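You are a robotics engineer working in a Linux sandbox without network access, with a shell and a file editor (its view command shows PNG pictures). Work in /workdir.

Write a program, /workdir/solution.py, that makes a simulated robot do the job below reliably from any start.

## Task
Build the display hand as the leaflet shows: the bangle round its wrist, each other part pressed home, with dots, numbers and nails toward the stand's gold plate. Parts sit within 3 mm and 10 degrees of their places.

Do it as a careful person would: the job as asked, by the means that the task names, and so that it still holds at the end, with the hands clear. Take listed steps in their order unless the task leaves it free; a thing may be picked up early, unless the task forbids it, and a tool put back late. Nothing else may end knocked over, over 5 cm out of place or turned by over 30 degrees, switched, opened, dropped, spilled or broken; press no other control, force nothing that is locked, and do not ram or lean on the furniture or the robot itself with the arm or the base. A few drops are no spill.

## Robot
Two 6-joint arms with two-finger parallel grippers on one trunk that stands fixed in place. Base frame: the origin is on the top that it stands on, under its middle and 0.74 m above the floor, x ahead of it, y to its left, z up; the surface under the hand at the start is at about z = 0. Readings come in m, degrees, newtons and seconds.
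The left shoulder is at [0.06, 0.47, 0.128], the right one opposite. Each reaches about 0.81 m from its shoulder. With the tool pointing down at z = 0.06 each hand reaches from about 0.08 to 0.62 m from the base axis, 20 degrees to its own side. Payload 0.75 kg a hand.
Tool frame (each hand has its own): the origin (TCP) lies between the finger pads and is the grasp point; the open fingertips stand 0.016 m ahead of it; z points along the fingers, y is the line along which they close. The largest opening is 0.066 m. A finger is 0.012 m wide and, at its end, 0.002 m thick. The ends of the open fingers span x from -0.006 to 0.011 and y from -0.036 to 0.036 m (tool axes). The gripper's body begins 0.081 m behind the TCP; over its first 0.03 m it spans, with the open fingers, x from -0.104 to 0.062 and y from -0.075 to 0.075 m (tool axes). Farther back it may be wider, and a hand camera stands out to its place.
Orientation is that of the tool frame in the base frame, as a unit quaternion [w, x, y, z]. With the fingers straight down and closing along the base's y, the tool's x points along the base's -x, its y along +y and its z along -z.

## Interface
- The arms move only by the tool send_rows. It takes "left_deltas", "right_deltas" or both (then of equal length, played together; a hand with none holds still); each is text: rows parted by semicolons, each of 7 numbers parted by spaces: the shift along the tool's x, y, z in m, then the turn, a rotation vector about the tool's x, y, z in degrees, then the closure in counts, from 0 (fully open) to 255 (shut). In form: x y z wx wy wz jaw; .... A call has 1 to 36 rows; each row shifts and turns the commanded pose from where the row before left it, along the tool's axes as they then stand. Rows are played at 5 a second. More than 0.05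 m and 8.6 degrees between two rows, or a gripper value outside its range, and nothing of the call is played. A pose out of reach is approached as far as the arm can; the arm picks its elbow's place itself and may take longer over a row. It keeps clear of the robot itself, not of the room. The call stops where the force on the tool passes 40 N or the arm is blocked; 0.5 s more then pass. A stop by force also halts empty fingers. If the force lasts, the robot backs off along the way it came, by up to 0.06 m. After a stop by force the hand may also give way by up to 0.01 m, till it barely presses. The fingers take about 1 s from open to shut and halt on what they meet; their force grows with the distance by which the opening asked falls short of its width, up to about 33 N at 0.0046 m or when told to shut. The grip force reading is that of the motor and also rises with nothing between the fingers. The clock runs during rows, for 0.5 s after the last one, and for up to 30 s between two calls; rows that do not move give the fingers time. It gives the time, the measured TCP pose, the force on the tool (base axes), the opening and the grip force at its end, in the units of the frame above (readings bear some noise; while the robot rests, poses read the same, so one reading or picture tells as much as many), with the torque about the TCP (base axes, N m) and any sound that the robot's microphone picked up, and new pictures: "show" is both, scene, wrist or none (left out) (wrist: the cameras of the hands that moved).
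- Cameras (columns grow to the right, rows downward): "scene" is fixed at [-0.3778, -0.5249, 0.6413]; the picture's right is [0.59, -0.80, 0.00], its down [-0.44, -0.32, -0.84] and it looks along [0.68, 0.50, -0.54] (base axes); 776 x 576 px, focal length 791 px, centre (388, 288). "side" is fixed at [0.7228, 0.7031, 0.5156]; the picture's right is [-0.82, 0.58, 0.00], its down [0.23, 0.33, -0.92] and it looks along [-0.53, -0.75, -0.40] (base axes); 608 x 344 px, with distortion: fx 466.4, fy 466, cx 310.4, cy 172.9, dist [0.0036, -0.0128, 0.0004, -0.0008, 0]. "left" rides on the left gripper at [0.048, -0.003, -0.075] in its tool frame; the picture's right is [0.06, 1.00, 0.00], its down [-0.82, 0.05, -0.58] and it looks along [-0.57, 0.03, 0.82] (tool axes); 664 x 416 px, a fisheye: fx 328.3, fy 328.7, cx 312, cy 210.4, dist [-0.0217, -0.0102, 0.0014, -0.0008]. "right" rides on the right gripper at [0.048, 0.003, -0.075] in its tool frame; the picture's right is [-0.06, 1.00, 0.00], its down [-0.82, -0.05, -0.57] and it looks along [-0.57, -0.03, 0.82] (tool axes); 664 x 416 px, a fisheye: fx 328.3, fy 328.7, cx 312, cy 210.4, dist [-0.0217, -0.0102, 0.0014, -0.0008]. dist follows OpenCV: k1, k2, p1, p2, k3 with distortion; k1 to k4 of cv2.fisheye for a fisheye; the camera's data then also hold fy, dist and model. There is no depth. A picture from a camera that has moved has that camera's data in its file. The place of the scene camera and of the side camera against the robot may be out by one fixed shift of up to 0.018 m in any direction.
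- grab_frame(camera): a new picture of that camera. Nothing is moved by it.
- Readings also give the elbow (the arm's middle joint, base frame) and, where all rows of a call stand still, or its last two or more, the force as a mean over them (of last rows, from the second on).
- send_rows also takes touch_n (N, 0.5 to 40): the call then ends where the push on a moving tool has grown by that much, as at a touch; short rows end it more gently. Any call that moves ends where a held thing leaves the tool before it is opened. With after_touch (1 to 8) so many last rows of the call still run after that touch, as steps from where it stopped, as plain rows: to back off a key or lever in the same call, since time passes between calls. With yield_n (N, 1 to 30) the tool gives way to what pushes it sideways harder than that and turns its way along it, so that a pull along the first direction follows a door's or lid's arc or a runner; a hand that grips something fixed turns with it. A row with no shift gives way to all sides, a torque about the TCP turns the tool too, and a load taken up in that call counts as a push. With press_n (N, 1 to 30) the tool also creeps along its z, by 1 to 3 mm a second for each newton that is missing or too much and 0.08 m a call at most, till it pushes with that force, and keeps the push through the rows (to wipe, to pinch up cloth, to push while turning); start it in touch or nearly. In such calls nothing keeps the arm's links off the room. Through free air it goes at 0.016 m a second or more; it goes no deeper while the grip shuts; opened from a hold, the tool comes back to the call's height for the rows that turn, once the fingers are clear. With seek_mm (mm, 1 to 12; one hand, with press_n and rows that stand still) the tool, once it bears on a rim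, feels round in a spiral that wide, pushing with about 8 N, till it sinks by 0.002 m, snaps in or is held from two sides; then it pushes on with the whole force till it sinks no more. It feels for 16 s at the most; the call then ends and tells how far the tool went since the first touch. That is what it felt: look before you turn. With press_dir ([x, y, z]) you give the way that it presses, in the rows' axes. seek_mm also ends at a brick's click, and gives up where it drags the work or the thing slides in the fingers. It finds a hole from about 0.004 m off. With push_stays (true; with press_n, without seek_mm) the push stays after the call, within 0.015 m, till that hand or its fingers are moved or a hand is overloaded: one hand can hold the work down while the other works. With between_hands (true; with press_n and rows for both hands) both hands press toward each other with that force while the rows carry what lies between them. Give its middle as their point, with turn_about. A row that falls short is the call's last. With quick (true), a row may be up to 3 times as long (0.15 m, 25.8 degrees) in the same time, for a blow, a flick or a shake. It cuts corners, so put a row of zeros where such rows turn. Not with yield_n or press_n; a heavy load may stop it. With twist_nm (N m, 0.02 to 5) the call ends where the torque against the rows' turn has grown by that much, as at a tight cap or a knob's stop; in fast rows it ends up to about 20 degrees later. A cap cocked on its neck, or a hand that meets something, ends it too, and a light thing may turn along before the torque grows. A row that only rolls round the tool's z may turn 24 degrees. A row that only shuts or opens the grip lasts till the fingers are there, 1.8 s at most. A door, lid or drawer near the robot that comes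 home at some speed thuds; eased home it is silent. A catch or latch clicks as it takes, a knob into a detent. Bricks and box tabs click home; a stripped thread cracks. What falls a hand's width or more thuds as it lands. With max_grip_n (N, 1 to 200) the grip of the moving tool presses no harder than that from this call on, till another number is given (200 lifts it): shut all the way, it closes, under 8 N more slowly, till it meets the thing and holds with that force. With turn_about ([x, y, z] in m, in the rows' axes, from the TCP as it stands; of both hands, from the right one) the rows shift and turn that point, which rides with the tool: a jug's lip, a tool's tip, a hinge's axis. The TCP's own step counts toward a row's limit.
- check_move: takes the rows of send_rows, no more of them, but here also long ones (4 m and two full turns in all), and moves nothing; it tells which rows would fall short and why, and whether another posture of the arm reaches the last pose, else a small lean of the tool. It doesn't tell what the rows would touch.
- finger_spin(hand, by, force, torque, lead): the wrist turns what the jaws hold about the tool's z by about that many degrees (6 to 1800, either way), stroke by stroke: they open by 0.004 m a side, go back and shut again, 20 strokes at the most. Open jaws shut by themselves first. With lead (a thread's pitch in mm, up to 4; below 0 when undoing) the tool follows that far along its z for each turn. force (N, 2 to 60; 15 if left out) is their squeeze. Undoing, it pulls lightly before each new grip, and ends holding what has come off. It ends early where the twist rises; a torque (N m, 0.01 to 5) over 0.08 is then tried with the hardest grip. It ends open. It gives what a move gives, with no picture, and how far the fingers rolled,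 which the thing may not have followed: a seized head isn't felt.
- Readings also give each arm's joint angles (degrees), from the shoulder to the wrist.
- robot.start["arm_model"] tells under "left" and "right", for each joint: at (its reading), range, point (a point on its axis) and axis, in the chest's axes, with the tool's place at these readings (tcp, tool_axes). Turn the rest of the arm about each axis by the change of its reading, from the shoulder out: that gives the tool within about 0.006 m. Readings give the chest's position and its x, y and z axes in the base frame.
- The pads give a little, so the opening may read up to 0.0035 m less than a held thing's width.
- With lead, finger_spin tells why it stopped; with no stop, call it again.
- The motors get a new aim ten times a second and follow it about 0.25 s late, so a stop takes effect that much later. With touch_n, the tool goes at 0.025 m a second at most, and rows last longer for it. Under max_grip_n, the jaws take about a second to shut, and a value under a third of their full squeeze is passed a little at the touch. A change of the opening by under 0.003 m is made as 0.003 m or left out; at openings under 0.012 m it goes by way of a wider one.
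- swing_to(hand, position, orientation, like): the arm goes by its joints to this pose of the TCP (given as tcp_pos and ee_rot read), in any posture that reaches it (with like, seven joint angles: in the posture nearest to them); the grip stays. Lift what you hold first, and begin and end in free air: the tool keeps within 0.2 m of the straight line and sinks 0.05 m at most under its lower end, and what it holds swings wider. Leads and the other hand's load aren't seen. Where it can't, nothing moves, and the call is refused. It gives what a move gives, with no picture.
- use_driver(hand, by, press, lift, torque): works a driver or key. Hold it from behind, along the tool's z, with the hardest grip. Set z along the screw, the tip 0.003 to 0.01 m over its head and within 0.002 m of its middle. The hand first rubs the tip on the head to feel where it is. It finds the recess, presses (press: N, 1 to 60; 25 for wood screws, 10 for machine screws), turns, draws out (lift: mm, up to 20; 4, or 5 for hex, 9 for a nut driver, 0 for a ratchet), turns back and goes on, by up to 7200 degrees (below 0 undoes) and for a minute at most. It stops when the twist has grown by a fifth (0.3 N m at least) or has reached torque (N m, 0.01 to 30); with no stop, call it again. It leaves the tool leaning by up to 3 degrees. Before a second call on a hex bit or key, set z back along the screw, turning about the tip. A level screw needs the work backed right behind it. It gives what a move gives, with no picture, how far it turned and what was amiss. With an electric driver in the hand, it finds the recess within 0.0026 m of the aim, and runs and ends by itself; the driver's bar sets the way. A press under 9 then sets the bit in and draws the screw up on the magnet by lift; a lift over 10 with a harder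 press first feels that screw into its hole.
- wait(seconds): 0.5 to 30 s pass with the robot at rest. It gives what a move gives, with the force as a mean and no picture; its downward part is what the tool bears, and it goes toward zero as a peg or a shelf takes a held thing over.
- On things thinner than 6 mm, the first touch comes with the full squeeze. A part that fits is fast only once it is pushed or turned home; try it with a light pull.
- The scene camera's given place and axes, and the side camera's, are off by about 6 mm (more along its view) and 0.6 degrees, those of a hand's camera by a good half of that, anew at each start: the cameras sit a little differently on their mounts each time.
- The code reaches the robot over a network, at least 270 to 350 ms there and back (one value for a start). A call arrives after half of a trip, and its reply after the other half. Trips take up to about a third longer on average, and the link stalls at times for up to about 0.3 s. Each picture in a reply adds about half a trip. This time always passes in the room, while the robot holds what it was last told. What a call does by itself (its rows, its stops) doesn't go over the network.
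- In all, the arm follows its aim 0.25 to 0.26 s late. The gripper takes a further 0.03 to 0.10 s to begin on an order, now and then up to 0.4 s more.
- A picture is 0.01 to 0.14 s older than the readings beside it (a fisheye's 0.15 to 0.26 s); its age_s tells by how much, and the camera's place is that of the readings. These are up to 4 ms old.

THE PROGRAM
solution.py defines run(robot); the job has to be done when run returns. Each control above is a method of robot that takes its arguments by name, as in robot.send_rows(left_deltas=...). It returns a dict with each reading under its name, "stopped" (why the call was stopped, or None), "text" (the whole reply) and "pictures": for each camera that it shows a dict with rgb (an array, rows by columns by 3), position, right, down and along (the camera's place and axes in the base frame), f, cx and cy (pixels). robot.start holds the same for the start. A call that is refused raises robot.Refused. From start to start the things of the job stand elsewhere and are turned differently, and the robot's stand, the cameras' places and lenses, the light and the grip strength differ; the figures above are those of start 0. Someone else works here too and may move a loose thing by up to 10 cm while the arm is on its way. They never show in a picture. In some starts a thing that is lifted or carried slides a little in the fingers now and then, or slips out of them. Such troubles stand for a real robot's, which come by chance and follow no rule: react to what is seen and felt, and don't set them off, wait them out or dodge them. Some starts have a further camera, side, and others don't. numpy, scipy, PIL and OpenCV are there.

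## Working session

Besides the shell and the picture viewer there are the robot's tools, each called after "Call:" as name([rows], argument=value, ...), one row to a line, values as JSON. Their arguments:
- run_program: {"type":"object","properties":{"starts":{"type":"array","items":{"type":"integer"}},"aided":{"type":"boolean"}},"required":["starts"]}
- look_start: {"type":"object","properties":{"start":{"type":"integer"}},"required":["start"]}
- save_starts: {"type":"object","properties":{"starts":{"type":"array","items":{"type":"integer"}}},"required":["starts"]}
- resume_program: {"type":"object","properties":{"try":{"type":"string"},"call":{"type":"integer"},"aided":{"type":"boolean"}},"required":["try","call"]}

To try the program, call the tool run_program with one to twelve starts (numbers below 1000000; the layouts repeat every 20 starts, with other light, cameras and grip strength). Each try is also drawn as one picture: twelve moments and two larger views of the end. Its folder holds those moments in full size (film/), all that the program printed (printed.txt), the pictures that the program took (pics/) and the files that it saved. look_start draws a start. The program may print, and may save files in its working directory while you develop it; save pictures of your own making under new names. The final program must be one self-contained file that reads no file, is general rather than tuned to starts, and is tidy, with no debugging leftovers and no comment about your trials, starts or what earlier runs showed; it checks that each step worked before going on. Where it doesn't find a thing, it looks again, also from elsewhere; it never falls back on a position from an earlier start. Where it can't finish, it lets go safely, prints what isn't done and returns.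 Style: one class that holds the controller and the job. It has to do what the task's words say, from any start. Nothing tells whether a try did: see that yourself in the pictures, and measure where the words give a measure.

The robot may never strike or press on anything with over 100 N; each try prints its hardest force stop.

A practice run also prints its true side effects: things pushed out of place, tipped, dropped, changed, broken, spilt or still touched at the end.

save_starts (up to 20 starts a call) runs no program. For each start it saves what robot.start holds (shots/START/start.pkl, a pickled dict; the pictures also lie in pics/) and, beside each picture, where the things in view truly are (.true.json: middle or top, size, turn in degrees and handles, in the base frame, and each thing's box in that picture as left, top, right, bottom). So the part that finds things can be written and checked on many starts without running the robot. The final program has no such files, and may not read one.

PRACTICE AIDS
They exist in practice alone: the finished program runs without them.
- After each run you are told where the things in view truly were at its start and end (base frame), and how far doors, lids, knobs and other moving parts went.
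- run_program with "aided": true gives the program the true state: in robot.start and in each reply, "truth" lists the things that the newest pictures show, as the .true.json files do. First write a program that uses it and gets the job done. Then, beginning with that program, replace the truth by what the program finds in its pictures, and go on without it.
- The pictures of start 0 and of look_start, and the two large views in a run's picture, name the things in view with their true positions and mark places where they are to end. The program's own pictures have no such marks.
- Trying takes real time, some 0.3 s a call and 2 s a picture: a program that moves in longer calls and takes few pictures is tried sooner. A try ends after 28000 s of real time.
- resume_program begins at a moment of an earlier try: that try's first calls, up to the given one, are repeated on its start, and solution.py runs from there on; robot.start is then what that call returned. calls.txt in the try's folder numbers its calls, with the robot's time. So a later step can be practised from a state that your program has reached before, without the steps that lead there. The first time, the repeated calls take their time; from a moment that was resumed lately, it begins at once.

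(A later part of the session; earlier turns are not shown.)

```bash
cd /workdir && ls && cat dev.py && cat vis.py
```

```text
__pycache__
ba.py
ba1.py
ba2.py
ba4.pkl
ba5.pkl
ba6.pkl
crop.py
dev.py
jaw.py
kin.py
mdl0.py
mdl1.py
mont.py
pics
runs
shots
solution.py
start0
t1.py
t2.py
t3.py
t4.py
t5.py
v
vis.py
import numpy as np, pickle, time, os
from scipy.spatial.transform import Rotation as Rot
def rv(v): return Rot.from_rotvec(v).as_matrix()
def lg(R): return Rot.from_matrix(R).as_rotvec()
def Rz(d): return rv([0,0,np.radians(d)])
def Ry(d): return rv([0,np.radians(d),0])
def Rx(d): return rv([np.radians(d),0,0])
DOWN=np.diag([-1.,1,-1])
def toolR(yaw,tilt=0,roll=0): return Rz(yaw)@Ry(-tilt)@Rx(roll)@DOWN
def pose(r,h):
    q=r[h+'_ee_rot']; return np.array(r[h+'_tcp_pos']),Rot.from_quat([q[1],q[2],q[3],q[0]]).as_matrix()
class Dev:
    def __init__(s,robot):
        s.robot=robot; s.r=robot.start; s.log=[]; s.cmd={h:pose(s.r,h) for h in('left','right')}
        s.jaw={h:int(round(255*(1-s.r[h+'_width']/0.066))) for h in s.cmd}; s.T={}; s.note(s.r)
    def note(s,r,tag=''):
        for t in r.get('truth',[]): s.T[t['name']]=t
        s.log.append(dict(r,tag=tag,cmd=dict(s.cmd)))
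        if 'time' in r: s.r=r
    def save(s): pickle.dump(s.log,open('log.pkl','wb'))
    def rows(s,h,p,R,step=0.03,ang=8,hold=0):
        p0,R0=s.cmd[h]; w=lg(R0.T@R); p=np.array(p,float)
        n=int(max(1,np.ceil(np.linalg.norm(p-p0)/step),np.ceil(np.degrees(np.linalg.norm(w))/ang)))
        out=[np.r_[(R0@rv(w*i/n)).T@(p-p0)/n,np.degrees(w)/n] for i in range(n)]
        return out+[np.zeros(6)]*hold
    def go(s,h,p,R,step=0.03,ang=8,hold=1,tag='',quiet=False,**k):
        rs=s.rows(h,p,R,step,ang,hold)
        s.cmd[h]=(np.array(p,float),R)
        while rs:
            a,rs=rs[:36],rs[36:]
            kk=dict(k)
            if rs: kk.pop('show',None)
            r=s.robot.send_rows(**{h+'_deltas':';'.join(' '.join('%.5f'%v for v in x)+' %d'%s.jaw[h] for x in a)},**kk)
        s.note(r,tag); pm,Rm=pose(r,h)
        if not quiet: print(tag,h,r['time'],'err',np.round((pm-p)*1000,1),np.round(np.degrees(lg(Rm@R.T)),1),'F',r[h+'_wrist_force'],'w',r[h+'_width'],r['stopped'])
        return r
    def grip(s,h,w,**k):
        s.jaw[h]=int(np.clip(round(255*(1-w/0.066)),0,255))
        return s.go(h,*s.cmd[h],hold=0,**k)
import numpy as np, cv2
from scipy.spatial.transform import Rotation as Rot
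from scipy.spatial import ConvexHull
from scipy import ndimage as ndi
def rv(v): return Rot.from_rotvec(v).as_matrix()
def lg(R): return Rot.from_matrix(R).as_rotvec()
def Rz(d): return rv([0,0,np.radians(d)])
def se3(R=np.eye(3),p=(0,0,0)):
    T=np.eye(4);T[:3,:3]=R;T[:3,3]=p;return T
def inv(T): return se3(T[:3,:3].T,-T[:3,:3].T@T[:3,3])
def ap(T,P): return np.asarray(P)@T[:3,:3].T+T[:3,3]
def nudge(T,d): return se3(rv(d[3:])@T[:3,:3],T[:3,3]+d[:3])
def unit(v): return v/np.maximum(np.linalg.norm(v,axis=-1,keepdims=True),1e-12)
def campose(p):
    R=np.array([p['right'],p['down'],p['along']]).T
    return se3(Rot.from_matrix(R).as_matrix(),p['position'])
def toolpose(r,h):
    q=r[h+'_ee_rot']; return se3(Rot.from_quat([q[1],q[2],q[3],q[0]]).as_matrix(),r[h+'_tcp_pos'])
class Lens:
    def __init__(s,p):
        s.f=np.array([p['f'],p.get('fy',p['f'])],float); s.c=np.array([p['cx'],p['cy']],float); s.k=np.array(p['dist'][:4],float); s.h,s.w=p['rgb'].shape[:2]
    def project(s,P):
        r=np.maximum(np.hypot(P[...,0],P[...,1]),1e-9); t=np.arctan2(r,P[...,2]); u=np.minimum(t*t,2.)
        d=t*(1+u*(s.k[0]+u*(s.k[1]+u*(s.k[2]+u*s.k[3]))))
        return P[...,:2]*(d/r)[...,None]*s.f+s.c
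    def jac(s,P):
        e=1e-5; u=s.project(P)
        return u,np.stack([(s.project(P+e*a)-u)/e for a in np.eye(3)],-1)
    def rays(s,uv):
        m=(np.asarray(uv,float)-s.c)/s.f; d=np.maximum(np.linalg.norm(m,axis=-1),1e-9); t=d.copy()
        for _ in range(8):
            u=t*t; t=d/(1+u*(s.k[0]+u*(s.k[1]+u*(s.k[2]+u*s.k[3]))))
        return np.concatenate([m*(np.sin(t)/d)[...,None],np.cos(t)[...,None]],-1)
def oval(z,a,b=None,e=2,x=0,y=0,n=40):
    b=a if b is None else b; t=np.arange(n)*2*np.pi/n; c,s=np.cos(t),np.sin(t)
    return np.c_[x+a*np.sign(c)*abs(c)**(2/e),y+b*np.sign(s)*abs(s)**(2/e),np.full(n,z)]
def rect(z,a,b=None,x=0,y=0):
    b=a if b is None else b
    return np.array([[x+a,y+b,z],[x-a,y+b,z],[x-a,y-b,z],[x+a,y-b,z]],float)
def rrect(z,a,r,m=5):
    out=[]
    for q,(sx,sy) in enumerate([(1,1),(-1,1),(-1,-1),(1,-1)]):
        t=(q+np.linspace(0,1,m))*np.pi/2
        out.append(np.c_[sx*(a-r)+r*np.cos(t),sy*(a-r)+r*np.sin(t),np.full(m,z)])
    return np.vstack(out)
class Piece:
    """rings: stack of closed outlines bottom to top (mm). marks: {ring index: cue} creases; side: cue of the outline"""
    def __init__(s,rings,side=None,marks={},solid=True,closed=False,foot=None):
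        V=np.array(rings,float)/1000; m,n=V.shape[:2]; s.V=V.reshape(-1,3); s.solid=solid and m>1
        idx=np.arange(m*n).reshape(m,n); nx=np.roll(idx,-1,1)
        N=unit(np.cross(s.V[nx[1:]]-s.V[idx[:-1]],s.V[idx[1:]]-s.V[nx[:-1]]))
        lo=np.tile([0,0,-1.],(1,n,1)) if m>1 else np.tile([0,0,1.],(1,n,1)); hi=np.tile([0,0,1.],(1,n,1))
        if closed: lo,hi=N[-1:],N[:1]
        A=np.concatenate([lo,N,hi])
        s.i=np.r_[idx.ravel(),idx[:-1].ravel()]; s.j=np.r_[nx.ravel(),idx[1:].ravel()]
        s.n1=np.r_[A[:-1].reshape(-1,3),np.roll(N,1,1).reshape(-1,3)]; s.n2=np.r_[A[1:].reshape(-1,3),N.reshape(-1,3)]
        s.sil=np.array([side or '']*len(s.i),object); s.cre=np.array(['']*len(s.i),object)
        if foot is not None: s.sil[:n]=foot
        s.out=s.n1+s.n2
        for k,c in marks.items():
            k%=m; sl=slice(k*n,k*n+n); s.cre[sl]=c
            if m==1: s.out[sl]=unit(np.cross(s.V[nx[0]]-s.V[idx[0]],[0,0,1.]))
        s.flat=m==1
    def planes(s):
        if not hasattr(s,'_pl'):
            s._pl=np.unique(np.round(ConvexHull(s.V,qhull_options='QJ').equations,4),axis=0)
            s.mid=s.V.mean(0); s.rad=np.linalg.norm(s.V-s.mid,axis=1).max()
        return s._pl
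    def samples(s,Tco,lens,gap=3.):
        eye=inv(Tco)[:3,3]; v=eye-s.V[s.i]
        f1=(s.n1*v).sum(1)>0; f2=(s.n2*v).sum(1)>0
        sil=(f1!=f2)&(s.sil!=''); cre=(s.cre!='')&(f2|f1)&~sil
        e=np.where(sil|cre)[0]
        U=lens.project(ap(Tco,s.V)); L=np.minimum(np.linalg.norm(U[s.i[e]]-U[s.j[e]],axis=1),600)
        cum=np.r_[0,np.cumsum(L)]; t=np.arange(gap/2,cum[-1],gap); k=np.searchsorted(cum,t)-1
        fr=(t-cum[k])/L[k]; e=e[k]
        out=np.where(sil[e,None]|s.flat,s.out[e],s.n1[e]*[1,1,0])
        return dict(i=s.i[e],j=s.j[e],fr=fr,out=out,cue=np.where(sil[e],s.sil[e],s.cre[e]))
    def pts(s,S): return s.V[S['i']]+(s.V[S['j']]-s.V[S['i']])*S['fr'][:,None]
    def hides(s,eye,P,grow=0.):
        pl=s.planes(); d=P-eye; L=np.linalg.norm(d,axis=1); d=d/L[:,None]
        res=np.zeros(len(P),bool); c=s.mid-eye
        near=np.where(c@c-(d@c)**2<(s.rad+grow)**2)[0]
        if len(near):
            a=d[near]@pl[:,:3].T; b=-(pl[:,:3]@eye+pl[:,3]-grow)
            t=b/np.where(abs(a)<1e-9,1e-9,a)
            tin=np.where(a<0,t,-1).max(1); tout=np.where(a>=0,t,9).min(1)
            res[near]=(tin<tout)&(tin<L[near]-0.0012-2*grow)&(tout>0)
        return res
def features(rgb):
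    I=cv2.GaussianBlur(rgb.astype(np.float32),(0,0),0.7)
    return I
def profile(I,u,n,L,step=0.5):
    t=np.arange(-L,L+step/2,step,dtype=np.float32)
    X=(u[:,None,:]+n[:,None,:]*t[None,:,None]).astype(np.float32); tg=np.c_[-n[:,1],n[:,0]].astype(np.float32)[:,None,:]
    return t,sum(cv2.remap(I,X+k*tg,None,cv2.INTER_LINEAR,borderMode=cv2.BORDER_REPLICATE) for k in(-1,0,1))/3
def search(I,u,n,cue,L):
    t,C=profile(I,u,n,L+3)
    Y=C@np.array([.3,.5,.2]); Ym=ndi.uniform_filter1d(Y,9,axis=1)+25
    warm=(C[...,0]-C[...,2])/(Y+15); red=(C[...,0]-2*C[...,1]+C[...,2])/(Y+15); green=(C[...,1]-C[...,0])/(Y+15)
    D=lambda F:ndi.gaussian_filter1d(F,1.5,axis=1,order=1)*2
    dY=D(Y)/Ym; dW=D(warm); dR=D(red); dG=D(green)
    mag=np.sqrt(dY**2+dW**2+3*dR**2)
    R={'any':mag,'dark':dY,'bright':-dY,'pale':dW,'skin':mag*np.where(dW<0.01,1,0.3),'warm':-dW,'green':-dG}
    G=np.zeros_like(Y)
    for c in set(cue): G[cue==c]=R[c][cue==c]
    pk=np.zeros_like(G,bool); pk[:,1:-1]=(G[:,1:-1]>=G[:,:-2])&(G[:,1:-1]>G[:,2:]); pk&=abs(t)<=L
    sc=np.where(pk,np.sqrt(np.maximum(G,0))*np.exp(-0.5*(t/(0.8*L))**2),0); k=np.clip(sc.argmax(1),1,len(t)-2); r=np.arange(len(u))
    a,b,c=G[r,k-1],G[r,k],G[r,k+1]
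    off=t[k]+0.5*np.clip(0.5*(a-c)/np.minimum(a-2*b+c,-1e-9),-1,1)
    return off,np.where(sc[r,k]>0,np.clip((b-0.012)/0.04,0,1),0)
def gather(bodies,Tc,lens,gap=3.,mask=None,use=None):
    """bodies: {name:(pose,[pieces])} -> samples"""
    Ti=inv(Tc); out=[]
    for name,(T,ps) in bodies.items():
        if use is not None and name not in use: continue
        for k,pc in enumerate(ps):
            S=pc.samples(Ti@T,lens,gap)
            if not len(S['i']): continue
            S['P']=ap(T,pc.pts(S)); S['dir']=unit(pc.V[S['j']]-pc.V[S['i']])@T[:3,:3].T; S['out']=S['out']@T[:3,:3].T
            S['body']=np.array([name]*len(S['i']),object); S['piece']=np.full(len(S['i']),k); out.append(S)
    S={k:np.concatenate([o[k] for o in out]) for k in out[0]}
    Pc=ap(Ti,S['P']); u,J=lens.jac(Pc); J=J@Ti[:3,:3]
    tg=unit(np.einsum('nij,nj->ni',J,S['dir'])); n=np.c_[-tg[:,1],tg[:,0]]
    n*=np.sign((n*np.einsum('nij,nj->ni',J,S['out'])).sum(1)+1e-12)[:,None]
    S.update(u=u,n=n,g=np.einsum('ni,nij->nj',n,J))
    ok=(u[:,0]>3)&(u[:,0]<lens.w-4)&(u[:,1]>3)&(u[:,1]<lens.h-4)&(np.linalg.norm(u-lens.c,axis=1)<335)
    if mask is not None:
        ui=np.clip(np.round(u).astype(int),0,[lens.w-1,lens.h-1]); ok&=~mask[ui[:,1],ui[:,0]]
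    S={k:v[ok] for k,v in S.items()}; ok=np.ones(len(S['u']),bool)
    for name,(T,ps) in bodies.items():
        Tb=inv(T); P=ap(Tb,S['P']); eye=ap(Tb,Tc[:3,3])
        for k,pc in enumerate(ps):
            if pc.solid:
                own=(S['body']==name)&(S['piece']==k)
                ok&=~(pc.hides(eye,P,0.0004)&~own)
    return {k:v[ok] for k,v in S.items()}
def draw(rgb,S,off=None,w=None,k=2):
    im=cv2.resize(rgb[:,:,::-1],None,fx=k,fy=k,interpolation=cv2.INTER_CUBIC)
    for i,u in enumerate(S['u']):
        q=tuple(np.round(((u+.5)*k-.5)*16).astype(int))
        if off is not None and w[i]>0.2:
            q2=tuple(np.round(((u+S['n'][i]*off[i]+.5)*k-.5)*16).astype(int)); cv2.line(im,q,q2,(0,0,255),1,cv2.LINE_AA,4)
        cv2.circle(im,q,12,(255,80,0),-1,cv2.LINE_AA,4)
    return im
```

```bash
cd /workdir && cat kin.py && cat mdl1.py && cat jaw.py && cat mont.py
```

```text
from vis import *
J6=[0,1,3,4,5,6]
class Kin:
    def __init__(s,start,h):
        m=start['arm_model'][h]; C=se3(np.array(start['chest axes']).T,start['chest position'])
        s.q0=np.radians(m['at'])[J6]; s.p=ap(C,np.array(m['point'])[J6]); s.a=unit(np.array(m['axis'])[J6]@C[:3,:3].T)
        s.T0=C@se3(Rot.from_matrix(np.array(m['tool_axes']).T).as_matrix(),m['tcp']); s.lim=np.radians(m['range'])[J6]
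    def fk(s,q):
        T=np.eye(4); P=[];A=[]; Rs=Rot.from_rotvec(s.a*(q-s.q0)[:,None]).as_matrix()
        for p,a,R in zip(s.p,s.a,Rs):
            P.append(ap(T,p)); A.append(T[:3,:3]@a); T=T@se3(R,p-R@p)
        return T@s.T0,np.array(P),np.array(A)
    def jac(s,q):
        T,P,A=s.fk(q); return T,np.r_[np.cross(A,T[:3,3]-P).T,A.T]
def diff(A,B): return np.r_[A[:3,3]-B[:3,3],lg(A[:3,:3]@B[:3,:3].T)]
from vis import *
from mdl0 import FL,NAMES,truth_poses,darkmask
D1=dict(sa=78.4,sb=56.5,se=2.86,sh=16,sr=1.5,sy=0.5,sb0=0,pa=9.5,pb=5.4,spy=0.5,ga=22.3,gy0=-52.2,gy1=-41.3,gz=17,spz=34,wpz=56,
 wa0=27.6,wb0=20.7,wam=26.6,wbm=19.7,wa1=26.06,wb1=19.02,we=2.27,wh=40,wy=0,br0=28.6,br1=38,bh=6,bk=0.,
 ta=105,tr=12.4,th=11.4,tb=101.4,ua=105,ur=13,uh=11,ub=101,
 qa=41.7,qb=10.2,qe=4.8,qx=11.3,h2=-20.6,h3=0,h4=21,h5=42,hs2=3.3,hs3=3.3,hs4=3.2,hs5=3.1,hs1=3.3,tx=-44.7,tz=46,trd=10.3,pe=2.3,pe2=3.2,pz=84)
PZ=[0,10,22,36,50,66]
for i,(a,b,x) in enumerate(zip([26,28,33,38,41,42],[18.5,18,17,16,14,12],[11]*6)): D1.update({f'pa{i}':a,f'pb{i}':b,f'px{i}':x})
TZ=[12,20,28,37]
for i,(a,b,x) in enumerate(zip([10,14,14,12],[10,13,13,11.5],[-18,-27,-35,-41])): D1.update({f'tA{i}':a,f'tB{i}':b,f'tX{i}':x})
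for f,a,b,n in zip('12345',(9.2,7.8,8.2,7.6,6.9),(8.6,7.4,7.7,7.2,6.5),(8.3,7.25,7.36,6.9,6.3)):
    D1.update({f'f{f}r0':a,f'f{f}r1':b,f'f{f}m':(a+b)/2,f'f{f}n':(a+b)/2,f'n{f}r':n,f'f{f}L':FL[f],f'f{f}a':2.4})
D1.update(fz=10.2,fp=8.8,nz=12,nh=22,ny=1,fr=0,kz0=9,kz1=34,kw0=.45,kw1=.72,kw2=.7,kw3=.45,ky=0.2,kt=1.5,kl=0,rx=88,ry=12,rcy=45,rz=17,nb=0)
def peg(z0,z,d,y=0):
    p=Piece([rect(z0,d['pA'],d['pB'],0,y),rect(z-d['pch'],d['pA'],d['pB'],0,y),rect(z,d['pa'],d['pb'],0,y)],'bright',foot=''); p.sil[12:16]=''; return p
D1.update(pA=10.8,pB=6.8,pch=2,hz=1)
def tray(h,a,r):
    p=Piece([rrect(0,a-3,r),rrect(h,a,r)],'pale',solid=False,foot=''); p.sil[40:]=''; return p
def build(name,d):
    g=type('D',(),d)
    if name=='stand':
        o=lambda z,k:oval(z,g.sa-k,g.sb-k,g.se,0,g.sy,n=64)
        return [Piece([o(0,g.sb0),o(g.sh-g.sr,0),o(g.sh,g.sr)],'dark'),
          peg(16,g.spz,d,g.spy),Piece([rect(g.gz,g.ga,(g.gy1-g.gy0)/2,0,(g.gy1+g.gy0)/2)],None,{0:'warm'})]
    if name=='wrist': return [Piece([oval(0,g.wa0,g.wb0,g.we,0,g.wy),oval(20,g.wam,g.wbm,g.we,0,g.wy),oval(g.wh,g.wa1,g.wb1,g.we,0,g.wy)],'skin',{-1:'bright'}),peg(40,g.wpz,d,g.wy)]
    if name=='bangle':
        t=np.linspace(-np.pi,np.pi,13); m=(g.br0+g.br1)/2; r=(g.br1-g.br0)/2
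        return [Piece([oval(6+g.bh*np.sin(a),m+r*np.cos(a)-g.bk*np.sin(a)**2) for a in t],'green',solid=False,closed=True)]
    if name=='grey': return [tray(g.th,g.ta,g.tr)]
    if name=='white': return [tray(g.uh,g.ua,g.ur)]
    if name=='palm':
        E=[g.pe,g.pe,(g.pe+g.pe2)/2,g.pe2,g.pe2,(g.pe2+g.qe)/2]
        ps=[Piece([oval(z,d[f'pa{i}'],d[f'pb{i}'],E[i],d[f'px{i}']) for i,z in enumerate(PZ)]+[oval(g.pz,g.qa,g.qb,g.qe,g.qx)],'skin',{-1:'any'}),
            Piece([oval(z,d[f'tA{i}'],d[f'tB{i}'],2,d[f'tX{i}'],n=32) for i,z in enumerate(TZ)]+[oval(g.tz,g.trd,x=g.tx,n=32)],'skin',{-1:'any'})]
        ps+=[Piece([rect(g.pz-g.hz,d['hs'+k],x=d['h'+k])],None,{0:'dark'}) for k in'2345']+[Piece([rect(g.tz-g.hz,g.hs1,x=g.tx)],None,{0:'dark'})]
        return ps
    if name[0]=='f':
        L=d[name+'L']; z0,z1=g.fz,L-g.fp
        return [Piece([oval(z0+(z1-z0)*k/3,d[name+r],n=32) for k,r in enumerate(('r0','m','n','r1'))],'warm'),Piece([rect(L-g.fp,d[name+'a']),rect(L,d[name+'a'])],'pale')]
    if name[0]=='n':
        r=d[name+'r']; t=np.linspace(0,1.5,7); Z=np.linspace(g.kz0,g.kz1,5)
        return [Piece([oval(0,r+g.nb,y=g.ny,n=32)]+[oval(g.nz+(g.nh-g.nz)*np.sin(a),r*np.cos(a),y=g.ny,n=32) for a in t],'warm'),
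          Piece([oval(z,r*w,g.kt*k,2,0,g.ny-r-g.ky+g.kl*(z-20)/14,n=16) for z,w,k in zip(Z,(g.kw0,g.kw1,g.kw2,g.kw3,0.05),(.6,1,1,.8,.2))],'any')]
from kin import *; from mont import *
from scipy.optimize import least_squares
np.set_printoptions(precision=2,suppress=True,linewidth=200)
# jaw edges (mm), +y jaw, y from the half opening
def edges(g,w):
    z0,xa,xb,t0,i0,xc,ic,xd,td=g
    A=np.array([xb,i0,z0]);B=np.array([xa,i0,z0]);C=np.array([xc,ic,-40]);O=np.array([xb,t0,z0]);E=np.array([xd,td,-10])
    P=[];Q=[]
    for a,b,fr in((A,B,np.linspace(.2,.8,6)),(B,C,np.linspace(.03,.9,40)),(E,O,np.linspace(.15,.95,25))):
        P.append(a+(b-a)*fr[:,None]); Q.append(np.tile(unit(b-a),(len(fr),1)))
    P=np.vstack(P)+[0,w*500,0];Q=np.vstack(Q)
    return np.vstack([P,P*[1,-1,1]])/1000,np.vstack([Q,-Q*[1,-1,1]])
def mount(log,h):
    Ms=[inv(toolpose(r,h))@campose(r['pictures'][h]) for r in log if h in r['pictures']]
    return se3(Rot.from_matrix([m[:3,:3] for m in Ms]).mean().as_matrix(),np.mean([m[:3,3] for m in Ms],0))
if __name__=='__main__':
  sets=[]
  for run in('5_1','5_9','5_14','5_17'):
    log=load(run)
    for h in('left','right'):
        R=[r for r in log if h in r['pictures'] and r['tag'] in('jaw','tray far','ftray far')][:5]
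        sets.append(dict(M=mount(log,h),V=[(features(r['pictures'][h]['rgb']),Lens(r['pictures'][h]),r[h+'_width'],r['pictures'][h]['rgb']) for r in R],n=run+h))
  g0=np.array([16,-6,6,2,0,-14,2,11,16.]); x=np.r_[g0,np.zeros(6*len(sets))]
  def proj(x,k,v):
      P,Q=edges(x[:9],v[2]); Ti=inv(nudge(sets[k]['M'],x[9+6*k:15+6*k]*[.001,.001,.001,.01745,.01745,.01745]))
      return v[1].project(ap(Ti,P)),v[1].project(ap(Ti,P+Q*1e-4))
  for L in(25,20,12,8,4,3,2):
      obs=[]
      for k,s in enumerate(sets):
          for v in s['V']:
              u,u2=proj(x,k,v); t=unit(u2-u); n=np.c_[t[:,1],-t[:,0]]
              if (n[10]@[-1,0])<0: n=-n
              off,w=search(v[0],u,n,np.array(['dark']*len(u),object),L); obs.append((k,v,u+n*off[:,None],n,w))
      f=lambda x:np.concatenate([((proj(x,k,v)[0]-m)*n).sum(1)*w for k,v,m,n,w in obs]+[(x[:9]-g0)/[0.5,10,10,10,10,10,10,10,10],(x[9:].reshape(-1,6)/[3,3,3,.5,.5,.5]).ravel()])
      o=least_squares(f,x,loss='soft_l1',f_scale=0.5,max_nfev=8); x=o.x; print(L,np.median(abs(o.fun)),x[:9])
  print(x[9:].reshape(-1,6)); print([s['M'][:3,3]*1000 for s in sets]); print([[v[2] for v in s['V']] for s in sets][:2])
  print(np.array([np.median(((proj(x,k,v)[0]-m)*n).sum(1)[6:46]) for k,v,m,n,w in obs]).reshape(-1,5))
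  ims=[]
  for k,v,m,n,w in obs[0:4]+obs[15:19]:
      u=proj(x,k,v)[0]; ims.append(draw(v[3],dict(u=u,n=n),((m-u)*n).sum(1),w,2)[220:600,300:950])
  grid(ims,2,'v/m.png')
import sys,pickle,cv2,numpy as np
def load(run):
    import glob
    a=str(run).split('_'); d=glob.glob(f'/workdir/runs/{int(a[0]):03d}_'+('start'+a[1] if len(a)>1 else '*'))[0]
    return pickle.load(open(d+'/log.pkl','rb'))
def pics(run):
    out=[]
    for i,r in enumerate(load(run)):
        for c,p in r.get('pictures',{}).items():
            out.append((i,c,p,r))
    return out
def grid(ims,cols,fn):
    H=max(i.shape[0] for i in ims);W=max(i.shape[1] for i in ims)
    ims=[np.pad(i,((0,H-i.shape[0]),(0,W-i.shape[1]),(0,0))) for i in ims]
    while len(ims)%cols: ims.append(np.zeros_like(ims[0]))
    cv2.imwrite(fn,np.vstack([np.hstack(ims[i:i+cols]) for i in range(0,len(ims),cols)]))
def lab(im,t):
    im=np.ascontiguousarray(im); cv2.putText(im,t,(4,im.shape[0]-6),0,0.5,(0,255,255),1,cv2.LINE_AA); return im
if __name__=='__main__':
    P=pics(sys.argv[1]); a,b=int(sys.argv[2]),int(sys.argv[3])
    grid([lab(p['rgb'][:,:,::-1].copy(),f"{i} {c} {r['tag']}") for i,c,p,r in P if a<=i<=b],3,'/workdir/v/m.png')
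```

```bash
cd /workdir && cat mdl0.py | head -40; cat t3.py; cat solution.py; cat shots/3/pics/*scene.true.json | head -c 2500; ls shots/3/pics
```

```text
from vis import *
D0=dict(sa=78.5,sb=57,se=2.8,sh=20,sr=2.5,pa=10,pb=6,ph=14,pc=0.8,ga=20,gy0=-56,gy1=-47,gz=20.5,
 wa0=27.5,wb0=20.5,wa1=26,wb1=19.5,we=2.2,wh=42,
 br0=30,br1=38,
 ta=105,tr=12,th=12,tb=103,ua=105,ur=12,uh=12,ub=103,
 px=0,py=0,qa=43,qb=11,qe=4,qx=11,h2=-21,h3=0,h4=22,h5=43,hs=4.2,tx=-43,tz=46,trd=10.5,ty=0,
 )
for f in '12345': D0.update({'f%sr0'%f:{'1':10,'2':8.5,'3':9,'4':8,'5':7.5}[f],'f%sr1'%f:{'1':9,'2':7.5,'3':8,'4':7.3,'5':6.6}[f]})
D0.update(fz=11,fp=8,fa=3,nz=14,nh=26)
FL={'1':49,'2':63,'3':76,'4':69,'5':53}
NAMES={'hand stand':'stand','jade bangle':'bangle','wrist piece':'wrist','palm piece':'palm','thumb piece':'f1','index finger piece':'f2','middle finger piece':'f3','ring finger piece':'f4','little finger piece':'f5','red nail tip':'n1','pink nail tip':'n2','gold nail tip':'n3','purple nail tip':'n4','teal nail tip':'n5','white finger tray':'white','grey hand part tray':'grey'}
for f,r in zip('12345',(8.5,7.5,8,7.4,6.5)): D0['n%sr'%f]=r
D0['ny']=1
def peg(z,d): return Piece([rect(z,d['pa'],d['pb']),rect(z+d['ph']-1.5,d['pa'],d['pb']),rect(z+d['ph'],d['pa']-d['pc'],d['pb']-d['pc'])],None,{-1:'bright'})
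def build(name,d):
    g=type('D',(),d)
    if name=='stand':
        return [Piece([oval(0,g.sa,g.sb,g.se,n=64),oval(g.sh-g.sr,g.sa,g.sb,g.se,n=64),oval(g.sh-g.sr*.3,g.sa-g.sr*.3,g.sb-g.sr*.3,g.se,n=64),oval(g.sh,g.sa-g.sr,g.sb-g.sr,g.se,n=64)],'dark'),
          peg(34-g.ph,d),Piece([rect(g.gz,g.ga,(g.gy1-g.gy0)/2,0,(g.gy1+g.gy0)/2)],None,{0:'warm'})]
    if name=='wrist': return [Piece([oval(0,g.wa0,g.wb0,g.we),oval(g.wh,g.wa1,g.wb1,g.we)],'skin',{-1:'bright'}),peg(56-g.ph,d)]
    if name=='bangle':
        t=np.linspace(-np.pi,np.pi,13); m=(g.br0+g.br1)/2; r=(g.br1-g.br0)/2
        return [Piece([oval(6+6*np.sin(a),m+r*np.cos(a)) for a in t],'green',solid=False,closed=True)]
    if name=='grey': return [Piece([rrect(0,g.tb,g.tr),rrect(g.th,g.ta,g.tr)],'pale',solid=False)]
    if name=='white': return [Piece([rrect(0,g.ub,g.ur),rrect(g.uh,g.ua,g.ur)],'pale',solid=False)]
    if name=='palm':
        ps=[Piece([oval(0,26,18,2.2,g.qx),oval(40,38,16,3,g.qx),oval(84,g.qa,g.qb,g.qe,g.qx,g.py)],None,{-1:'any'}),Piece([oval(g.tz-5,g.trd,x=g.tx),oval(g.tz,g.trd,x=g.tx,y=g.ty)],None,{-1:'any'})]
        ps+=[Piece([rect(84,g.hs,x=x,y=g.py)],None,{0:'dark'}) for x in(g.h2,g.h3,g.h4,g.h5)]+[Piece([rect(g.tz,g.hs,x=g.tx,y=g.ty)],None,{0:'dark'})]
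        return ps
    if name[0]=='f':
        k=name[1]; L=FL[k]
        return [Piece([oval(g.fz,d[name+'r0'],n=32),oval(L-g.fp,d[name+'r1'],n=32)],'warm'),Piece([rect(L-g.fp,g.fa),rect(L,g.fa)],'pale')]
    if name[0]=='n':
        r=d[name+'r']; t=np.linspace(0,1.5,7)
        return [Piece([oval(0,r,y=g.ny,n=32)]+[oval(g.nz+(g.nh-g.nz)*np.sin(a),r*np.cos(a),y=g.ny,n=32) for a in t],'warm')]
def truth_poses(log):
    T={}
    for r in log:
        for t in r.get('truth',[]):
            if t['name'] in NAMES and NAMES[t['name']] not in T: T[NAMES[t['name']]]=se3(Rz(t['yaw']),[*t['centre'][:2],t['foot_top_z'][0]])
from kin import *; from mont import *
import sys
np.set_printoptions(precision=2,suppress=True,linewidth=200)
U=np.array([1000]*3+[57.3]*3)
def skew(v): return np.array([[0,-v[2],v[1]],[v[2],0,-v[0]],[-v[1],v[0],0]])
def ik(K,T,q):
    for i in range(5):
        Tq,J=K.jac(q); q=q+np.linalg.solve(J,diff(T,Tq))
    return q
def analyse(views,st,log,verbose=True):
  for h in('left','right'):
    K=Kin(st,h); V=[v for v in views if v['hand']==h]
    if not V: continue
    Ms=[inv(toolpose(v['r'],h))@campose(v['p']) for v in V]; M=se3(Rot.from_matrix([m[:3,:3] for m in Ms]).mean().as_matrix(),np.mean([m[:3,3] for m in Ms],0))
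    rows=[]
    for v in V:
        Tt=campose(v['p'])@inv(M); q=ik(K,Tt,np.radians(v['r'][h+'_joint angles'])[J6]); T,P,A=K.fk(q); J=K.jac(q)[1]
        qc=ik(K,se3(v['r']['cmd'][h][1],v['r']['cmd'][h][0]),q); qp=np.radians(log[v['i']-1][h+'_joint angles'])[J6]
        e=diff(v['Tc']@inv(M),Tt); R=T[:3,:3]; Z=np.zeros((3,3))
        F={'mount':np.block([[R,Z],[Z,R]]),'off':J,'base':np.block([[np.eye(3),-skew(T[:3,3]-P[1])],[Z,np.eye(3)]])}
        pts=[(P[1]+P[2])/2,(P[2]+P[4])/2,P[4]+0.5*(T[:3,3]-P[4])]; ms=[0.9,0.9,0.9]; first=[1,2,5]
        tau=np.array([sum(m*np.cross(p-P[j],[0,0,-9.8])@A[j] for p,m,f in zip(pts,ms,first) if j<=f) for j in range(6)])
        F['flex']=(J*tau)[:,1:5]; F['dir']=J*np.sign(q-qp); F['lag']=J*np.degrees(qc-q); F['gain']=J*(q-K.q0); F['sgn']=(J*np.tanh(tau/0.05))[:,3:5]
        F['sin']=np.c_[J*np.sin(q),J*np.cos(q)]
        C=v['cov'].copy(); G=np.block([[np.eye(3),-skew(T[:3,3]-v['Tc'][:3,3])],[Z,np.eye(3)]]); C=G@C@G.T*1+np.diag([0.0002**2]*3+[0.001**2]*3)
        rows.append((F,e,np.linalg.inv(np.linalg.cholesky(C))))
    sig={'mount':[0.004]*3+[0.02]*3,'off':[0.03]*6,'base':[0.003]*3+[0.01]*3,'flex':[0.01]*4,'dir':[0.005]*6,'lag':[0.01]*6,'gain':[0.01]*6,'sgn':[0.005]*2,'sin':[0.01]*12}
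    for keys in(['mount','off'],['mount','off','base'],['mount','off','base','flex'],['mount','off','base','flex','dir'],['mount','off','base','flex','sin']):
        As=[np.hstack([F[k] for k in keys]) for F,e,W in rows]; s=np.concatenate([sig[k] for k in keys])
        def solve(skip=None):
            A=np.vstack([W@a for i,(a,(F,e,W)) in enumerate(zip(As,rows)) if i!=skip]+[np.diag(1/s)]); b=np.concatenate([W@e for i,(F,e,W) in enumerate(rows) if i!=skip]+[0*s])
            return np.linalg.lstsq(A,b,rcond=None)[0]
        x=solve(); res=np.array([e-a@x for a,(F,e,W) in zip(As,rows)])*U; loo=np.array([rows[i][1]-As[i]@solve(i) for i in range(len(rows))])*U
        print(h,keys,'rms',np.sqrt((res**2).mean(0)),'loo',np.sqrt((loo**2).mean(0)))
        if verbose and keys[-1] in('flex','dir','lag'):
            o=0
            for k in keys:
                n=len(sig[k]); print('     ',k,x[o:o+n]*(U if k in('mount','base') else 57.3)); o+=n
if __name__=='__main__':
    views,D=pickle.load(open('ba4.pkl','rb')); log=load(4); analyse(views,log[0],log)
import sys; sys.path.insert(0,'/workdir')
from dev import *
from kin import Kin,diff,se3,J6
def run(robot):
    d=Dev(robot); h='right'; K=Kin(robot.start,h); rng=np.random.default_rng(0)
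    def swing(p,R,tag):
        q=Rot.from_matrix(R).as_quat()
        r=robot.swing_to(hand=h,position=list(p),orientation=[q[3],*q[:3]],like=d.r[h+'_joint angles']); d.cmd[h]=(np.array(p),R); d.note(r,tag)
        pm,Rm=pose(r,h); print(tag,r['time'],np.round((pm-p)*1000,1),np.round(np.degrees(lg(Rm@R.T)),1),r[h+'_wrist_force'],r['stopped'])
        return r
    try:
        d.go('left',[0.3,0.35,0.22],toolR(0))
        print(swing([0.27,-0.25,0.2],toolR(60),'swing')['text'][-400:])
        swing([0.27,-0.25,0.195],toolR(60),'swing')
        swing([0.272,-0.25,0.195],toolR(60),'swing')
        for p0,R0 in(([0.27,-0.25,0.14],toolR(80)),([0.24,-0.02,0.19],toolR(60,20))):
            d.go(h,p0,R0,tag='big')
            for i in range(22):
                s=[0.015,0.003][i%2]
                d.go(h,p0+rng.normal(size=3)*s,rv(rng.normal(size=3)*s*3)@R0,tag='rnd',quiet=True,hold=1)
                if i%4==0: d.go(h,*d.cmd[h],tag='still',quiet=True,hold=2)
        d.grip(h,0)
        p=np.array([0.14,-0.15,0.03]); R=toolR(60)
        d.go(h,p+[0,0,0.12],R); d.go(h,p,R,show='wrist',tag='pre')
        r=d.go(h,p-[0,0,0.03],R,step=0.002,touch_n=4,tag='touch',show='wrist'); print(r['text'][:300],r['right_tcp_pos'])
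        r=d.go(h,*d.cmd[h],hold=3,tag='still'); print(r['right_tcp_pos'])
        for i in range(4):
            r=d.go(h,d.cmd[h][0]-[0,0,0.003],R,hold=2,tag='push',show='wrist'); print(r['right_tcp_pos'])
        r=d.go(h,d.cmd[h][0]+[0,0,0.012],R,hold=2,tag='back'); print(r['right_tcp_pos'])
        r=d.go(h,*d.cmd[h],hold=8,press_n=20,tag='press',show='wrist'); print(r['text'],r['right_tcp_pos'])
        r=d.go(h,*d.cmd[h],hold=3,tag='still'); print(r['right_tcp_pos'])
        r=d.go(h,d.cmd[h][0]+[0,0,0.03],R,hold=2,tag='up'); print(r['right_tcp_pos'])
    finally: d.save()
{"time_s": 0.0, "things": [{"name": "hand stand", "centre": [0.206, -0.018, 0.017], "size": [0.157, 0.114, 0.034], "yaw": 3.0, "tilt": 0, "foot_top_z": [0.0, 0.034], "box": [297, 304, 421, 407]}, {"name": "jade bangle", "centre": [0.213, 0.292, 0.01], "size": [0.076, 0.076, 0.012], "yaw": -86.0, "tilt": 0, "foot_top_z": [0.004, 0.016], "box": [179, 223, 235, 260]}, {"name": "wrist piece", "centre": [0.22, 0.193, 0.032], "size": [0.055, 0.041, 0.056], "yaw": -86.0, "tilt": 0, "foot_top_z": [0.004, 0.06], "box": [235, 236, 276, 285]}, {"name": "palm piece", "centre": [0.321, 0.251, 0.046], "size": [0.108, 0.037, 0.084], "yaw": -86.0, "tilt": 0, "foot_top_z": [0.004, 0.088], "box": [252, 164, 311, 234]}, {"name": "thumb piece", "centre": [0.324, -0.287, 0.031], "size": [0.02, 0.02, 0.049], "yaw": -91.0, "tilt": 0, "foot_top_z": [0.006, 0.055], "box": [601, 386, 623, 417]}, {"name": "index finger piece", "centre": [0.325, -0.176, 0.038], "size": [0.017, 0.017, 0.063], "yaw": -91.0, "tilt": 0, "foot_top_z": [0.006, 0.069], "box": [520, 327, 538, 365]}, {"name": "middle finger piece", "centre": [0.324, -0.324, 0.044], "size": [0.018, 0.018, 0.076], "yaw": -91.0, "tilt": 0, "foot_top_z": [0.006, 0.082],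 "box": [631, 387, 659, 435]}, {"name": "ring finger piece", "centre": [0.325, -0.213, 0.041], "size": [0.016, 0.016, 0.069], "yaw": -91.0, "tilt": 0, "foot_top_z": [0.006, 0.075], "box": [546, 339, 566, 381]}, {"name": "little finger piece", "centre": [0.324, -0.25, 0.033], "size": [0.015, 0.015, 0.053], "yaw": -91.0, "tilt": 0, "foot_top_z": [0.006, 0.059], "box": [574, 366, 592, 398]}, {"name": "red nail tip", "centre": [0.234, -0.213, 0.021], "size": [0.017, 0.019, 0.034], "yaw": -91.0, "tilt": 0, "foot_top_z": [0.004, 0.038], "box": [497, 412, 514, 435]}, {"name": "pink nail tip", "centre": [0.233, -0.324, 0.021], "size": [0.015, 0.016, 0.034], "yaw": -91.0, "tilt": 0, "foot_top_z": [0.004, 0.038], "box": [584, 471, 601, 494]}, {"name": "gold nail tip", "centre": [0.234, -0.176, 0.021], "size": [0.016, 0.017, 0.034], "yaw": -91.0, "tilt": 0, "foot_top_z": [0.004, 0.038], "box": [472, 394, 486, 416]}, {"name": "purple nail tip", "centre": [0.234, -0.25, 0.021], "size": [0.015, 0.016, 0.034], "yaw": -91.0, "tilt": 0, "foot_top_z": [0.004, 0.038], "box": [526, 431, 541, 453]}, {"name": "teal nail tip", "centre": [0.233, -0.287, 0.021], "size": [0.013, 0.015, 0.034], "yaw": -91.0, "tilt": 0, "foot_top_z": [0.004, 0.038], "box": [555, 450, 570, 473]}, {"name": "whi000_left.json
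000_left.png
000_left.true.json
000_right.json
000_right.png
000_right.true.json
000_scene.json
000_scene.png
000_scene.true.json
000_side.json
000_side.png
000_side.true.json
```

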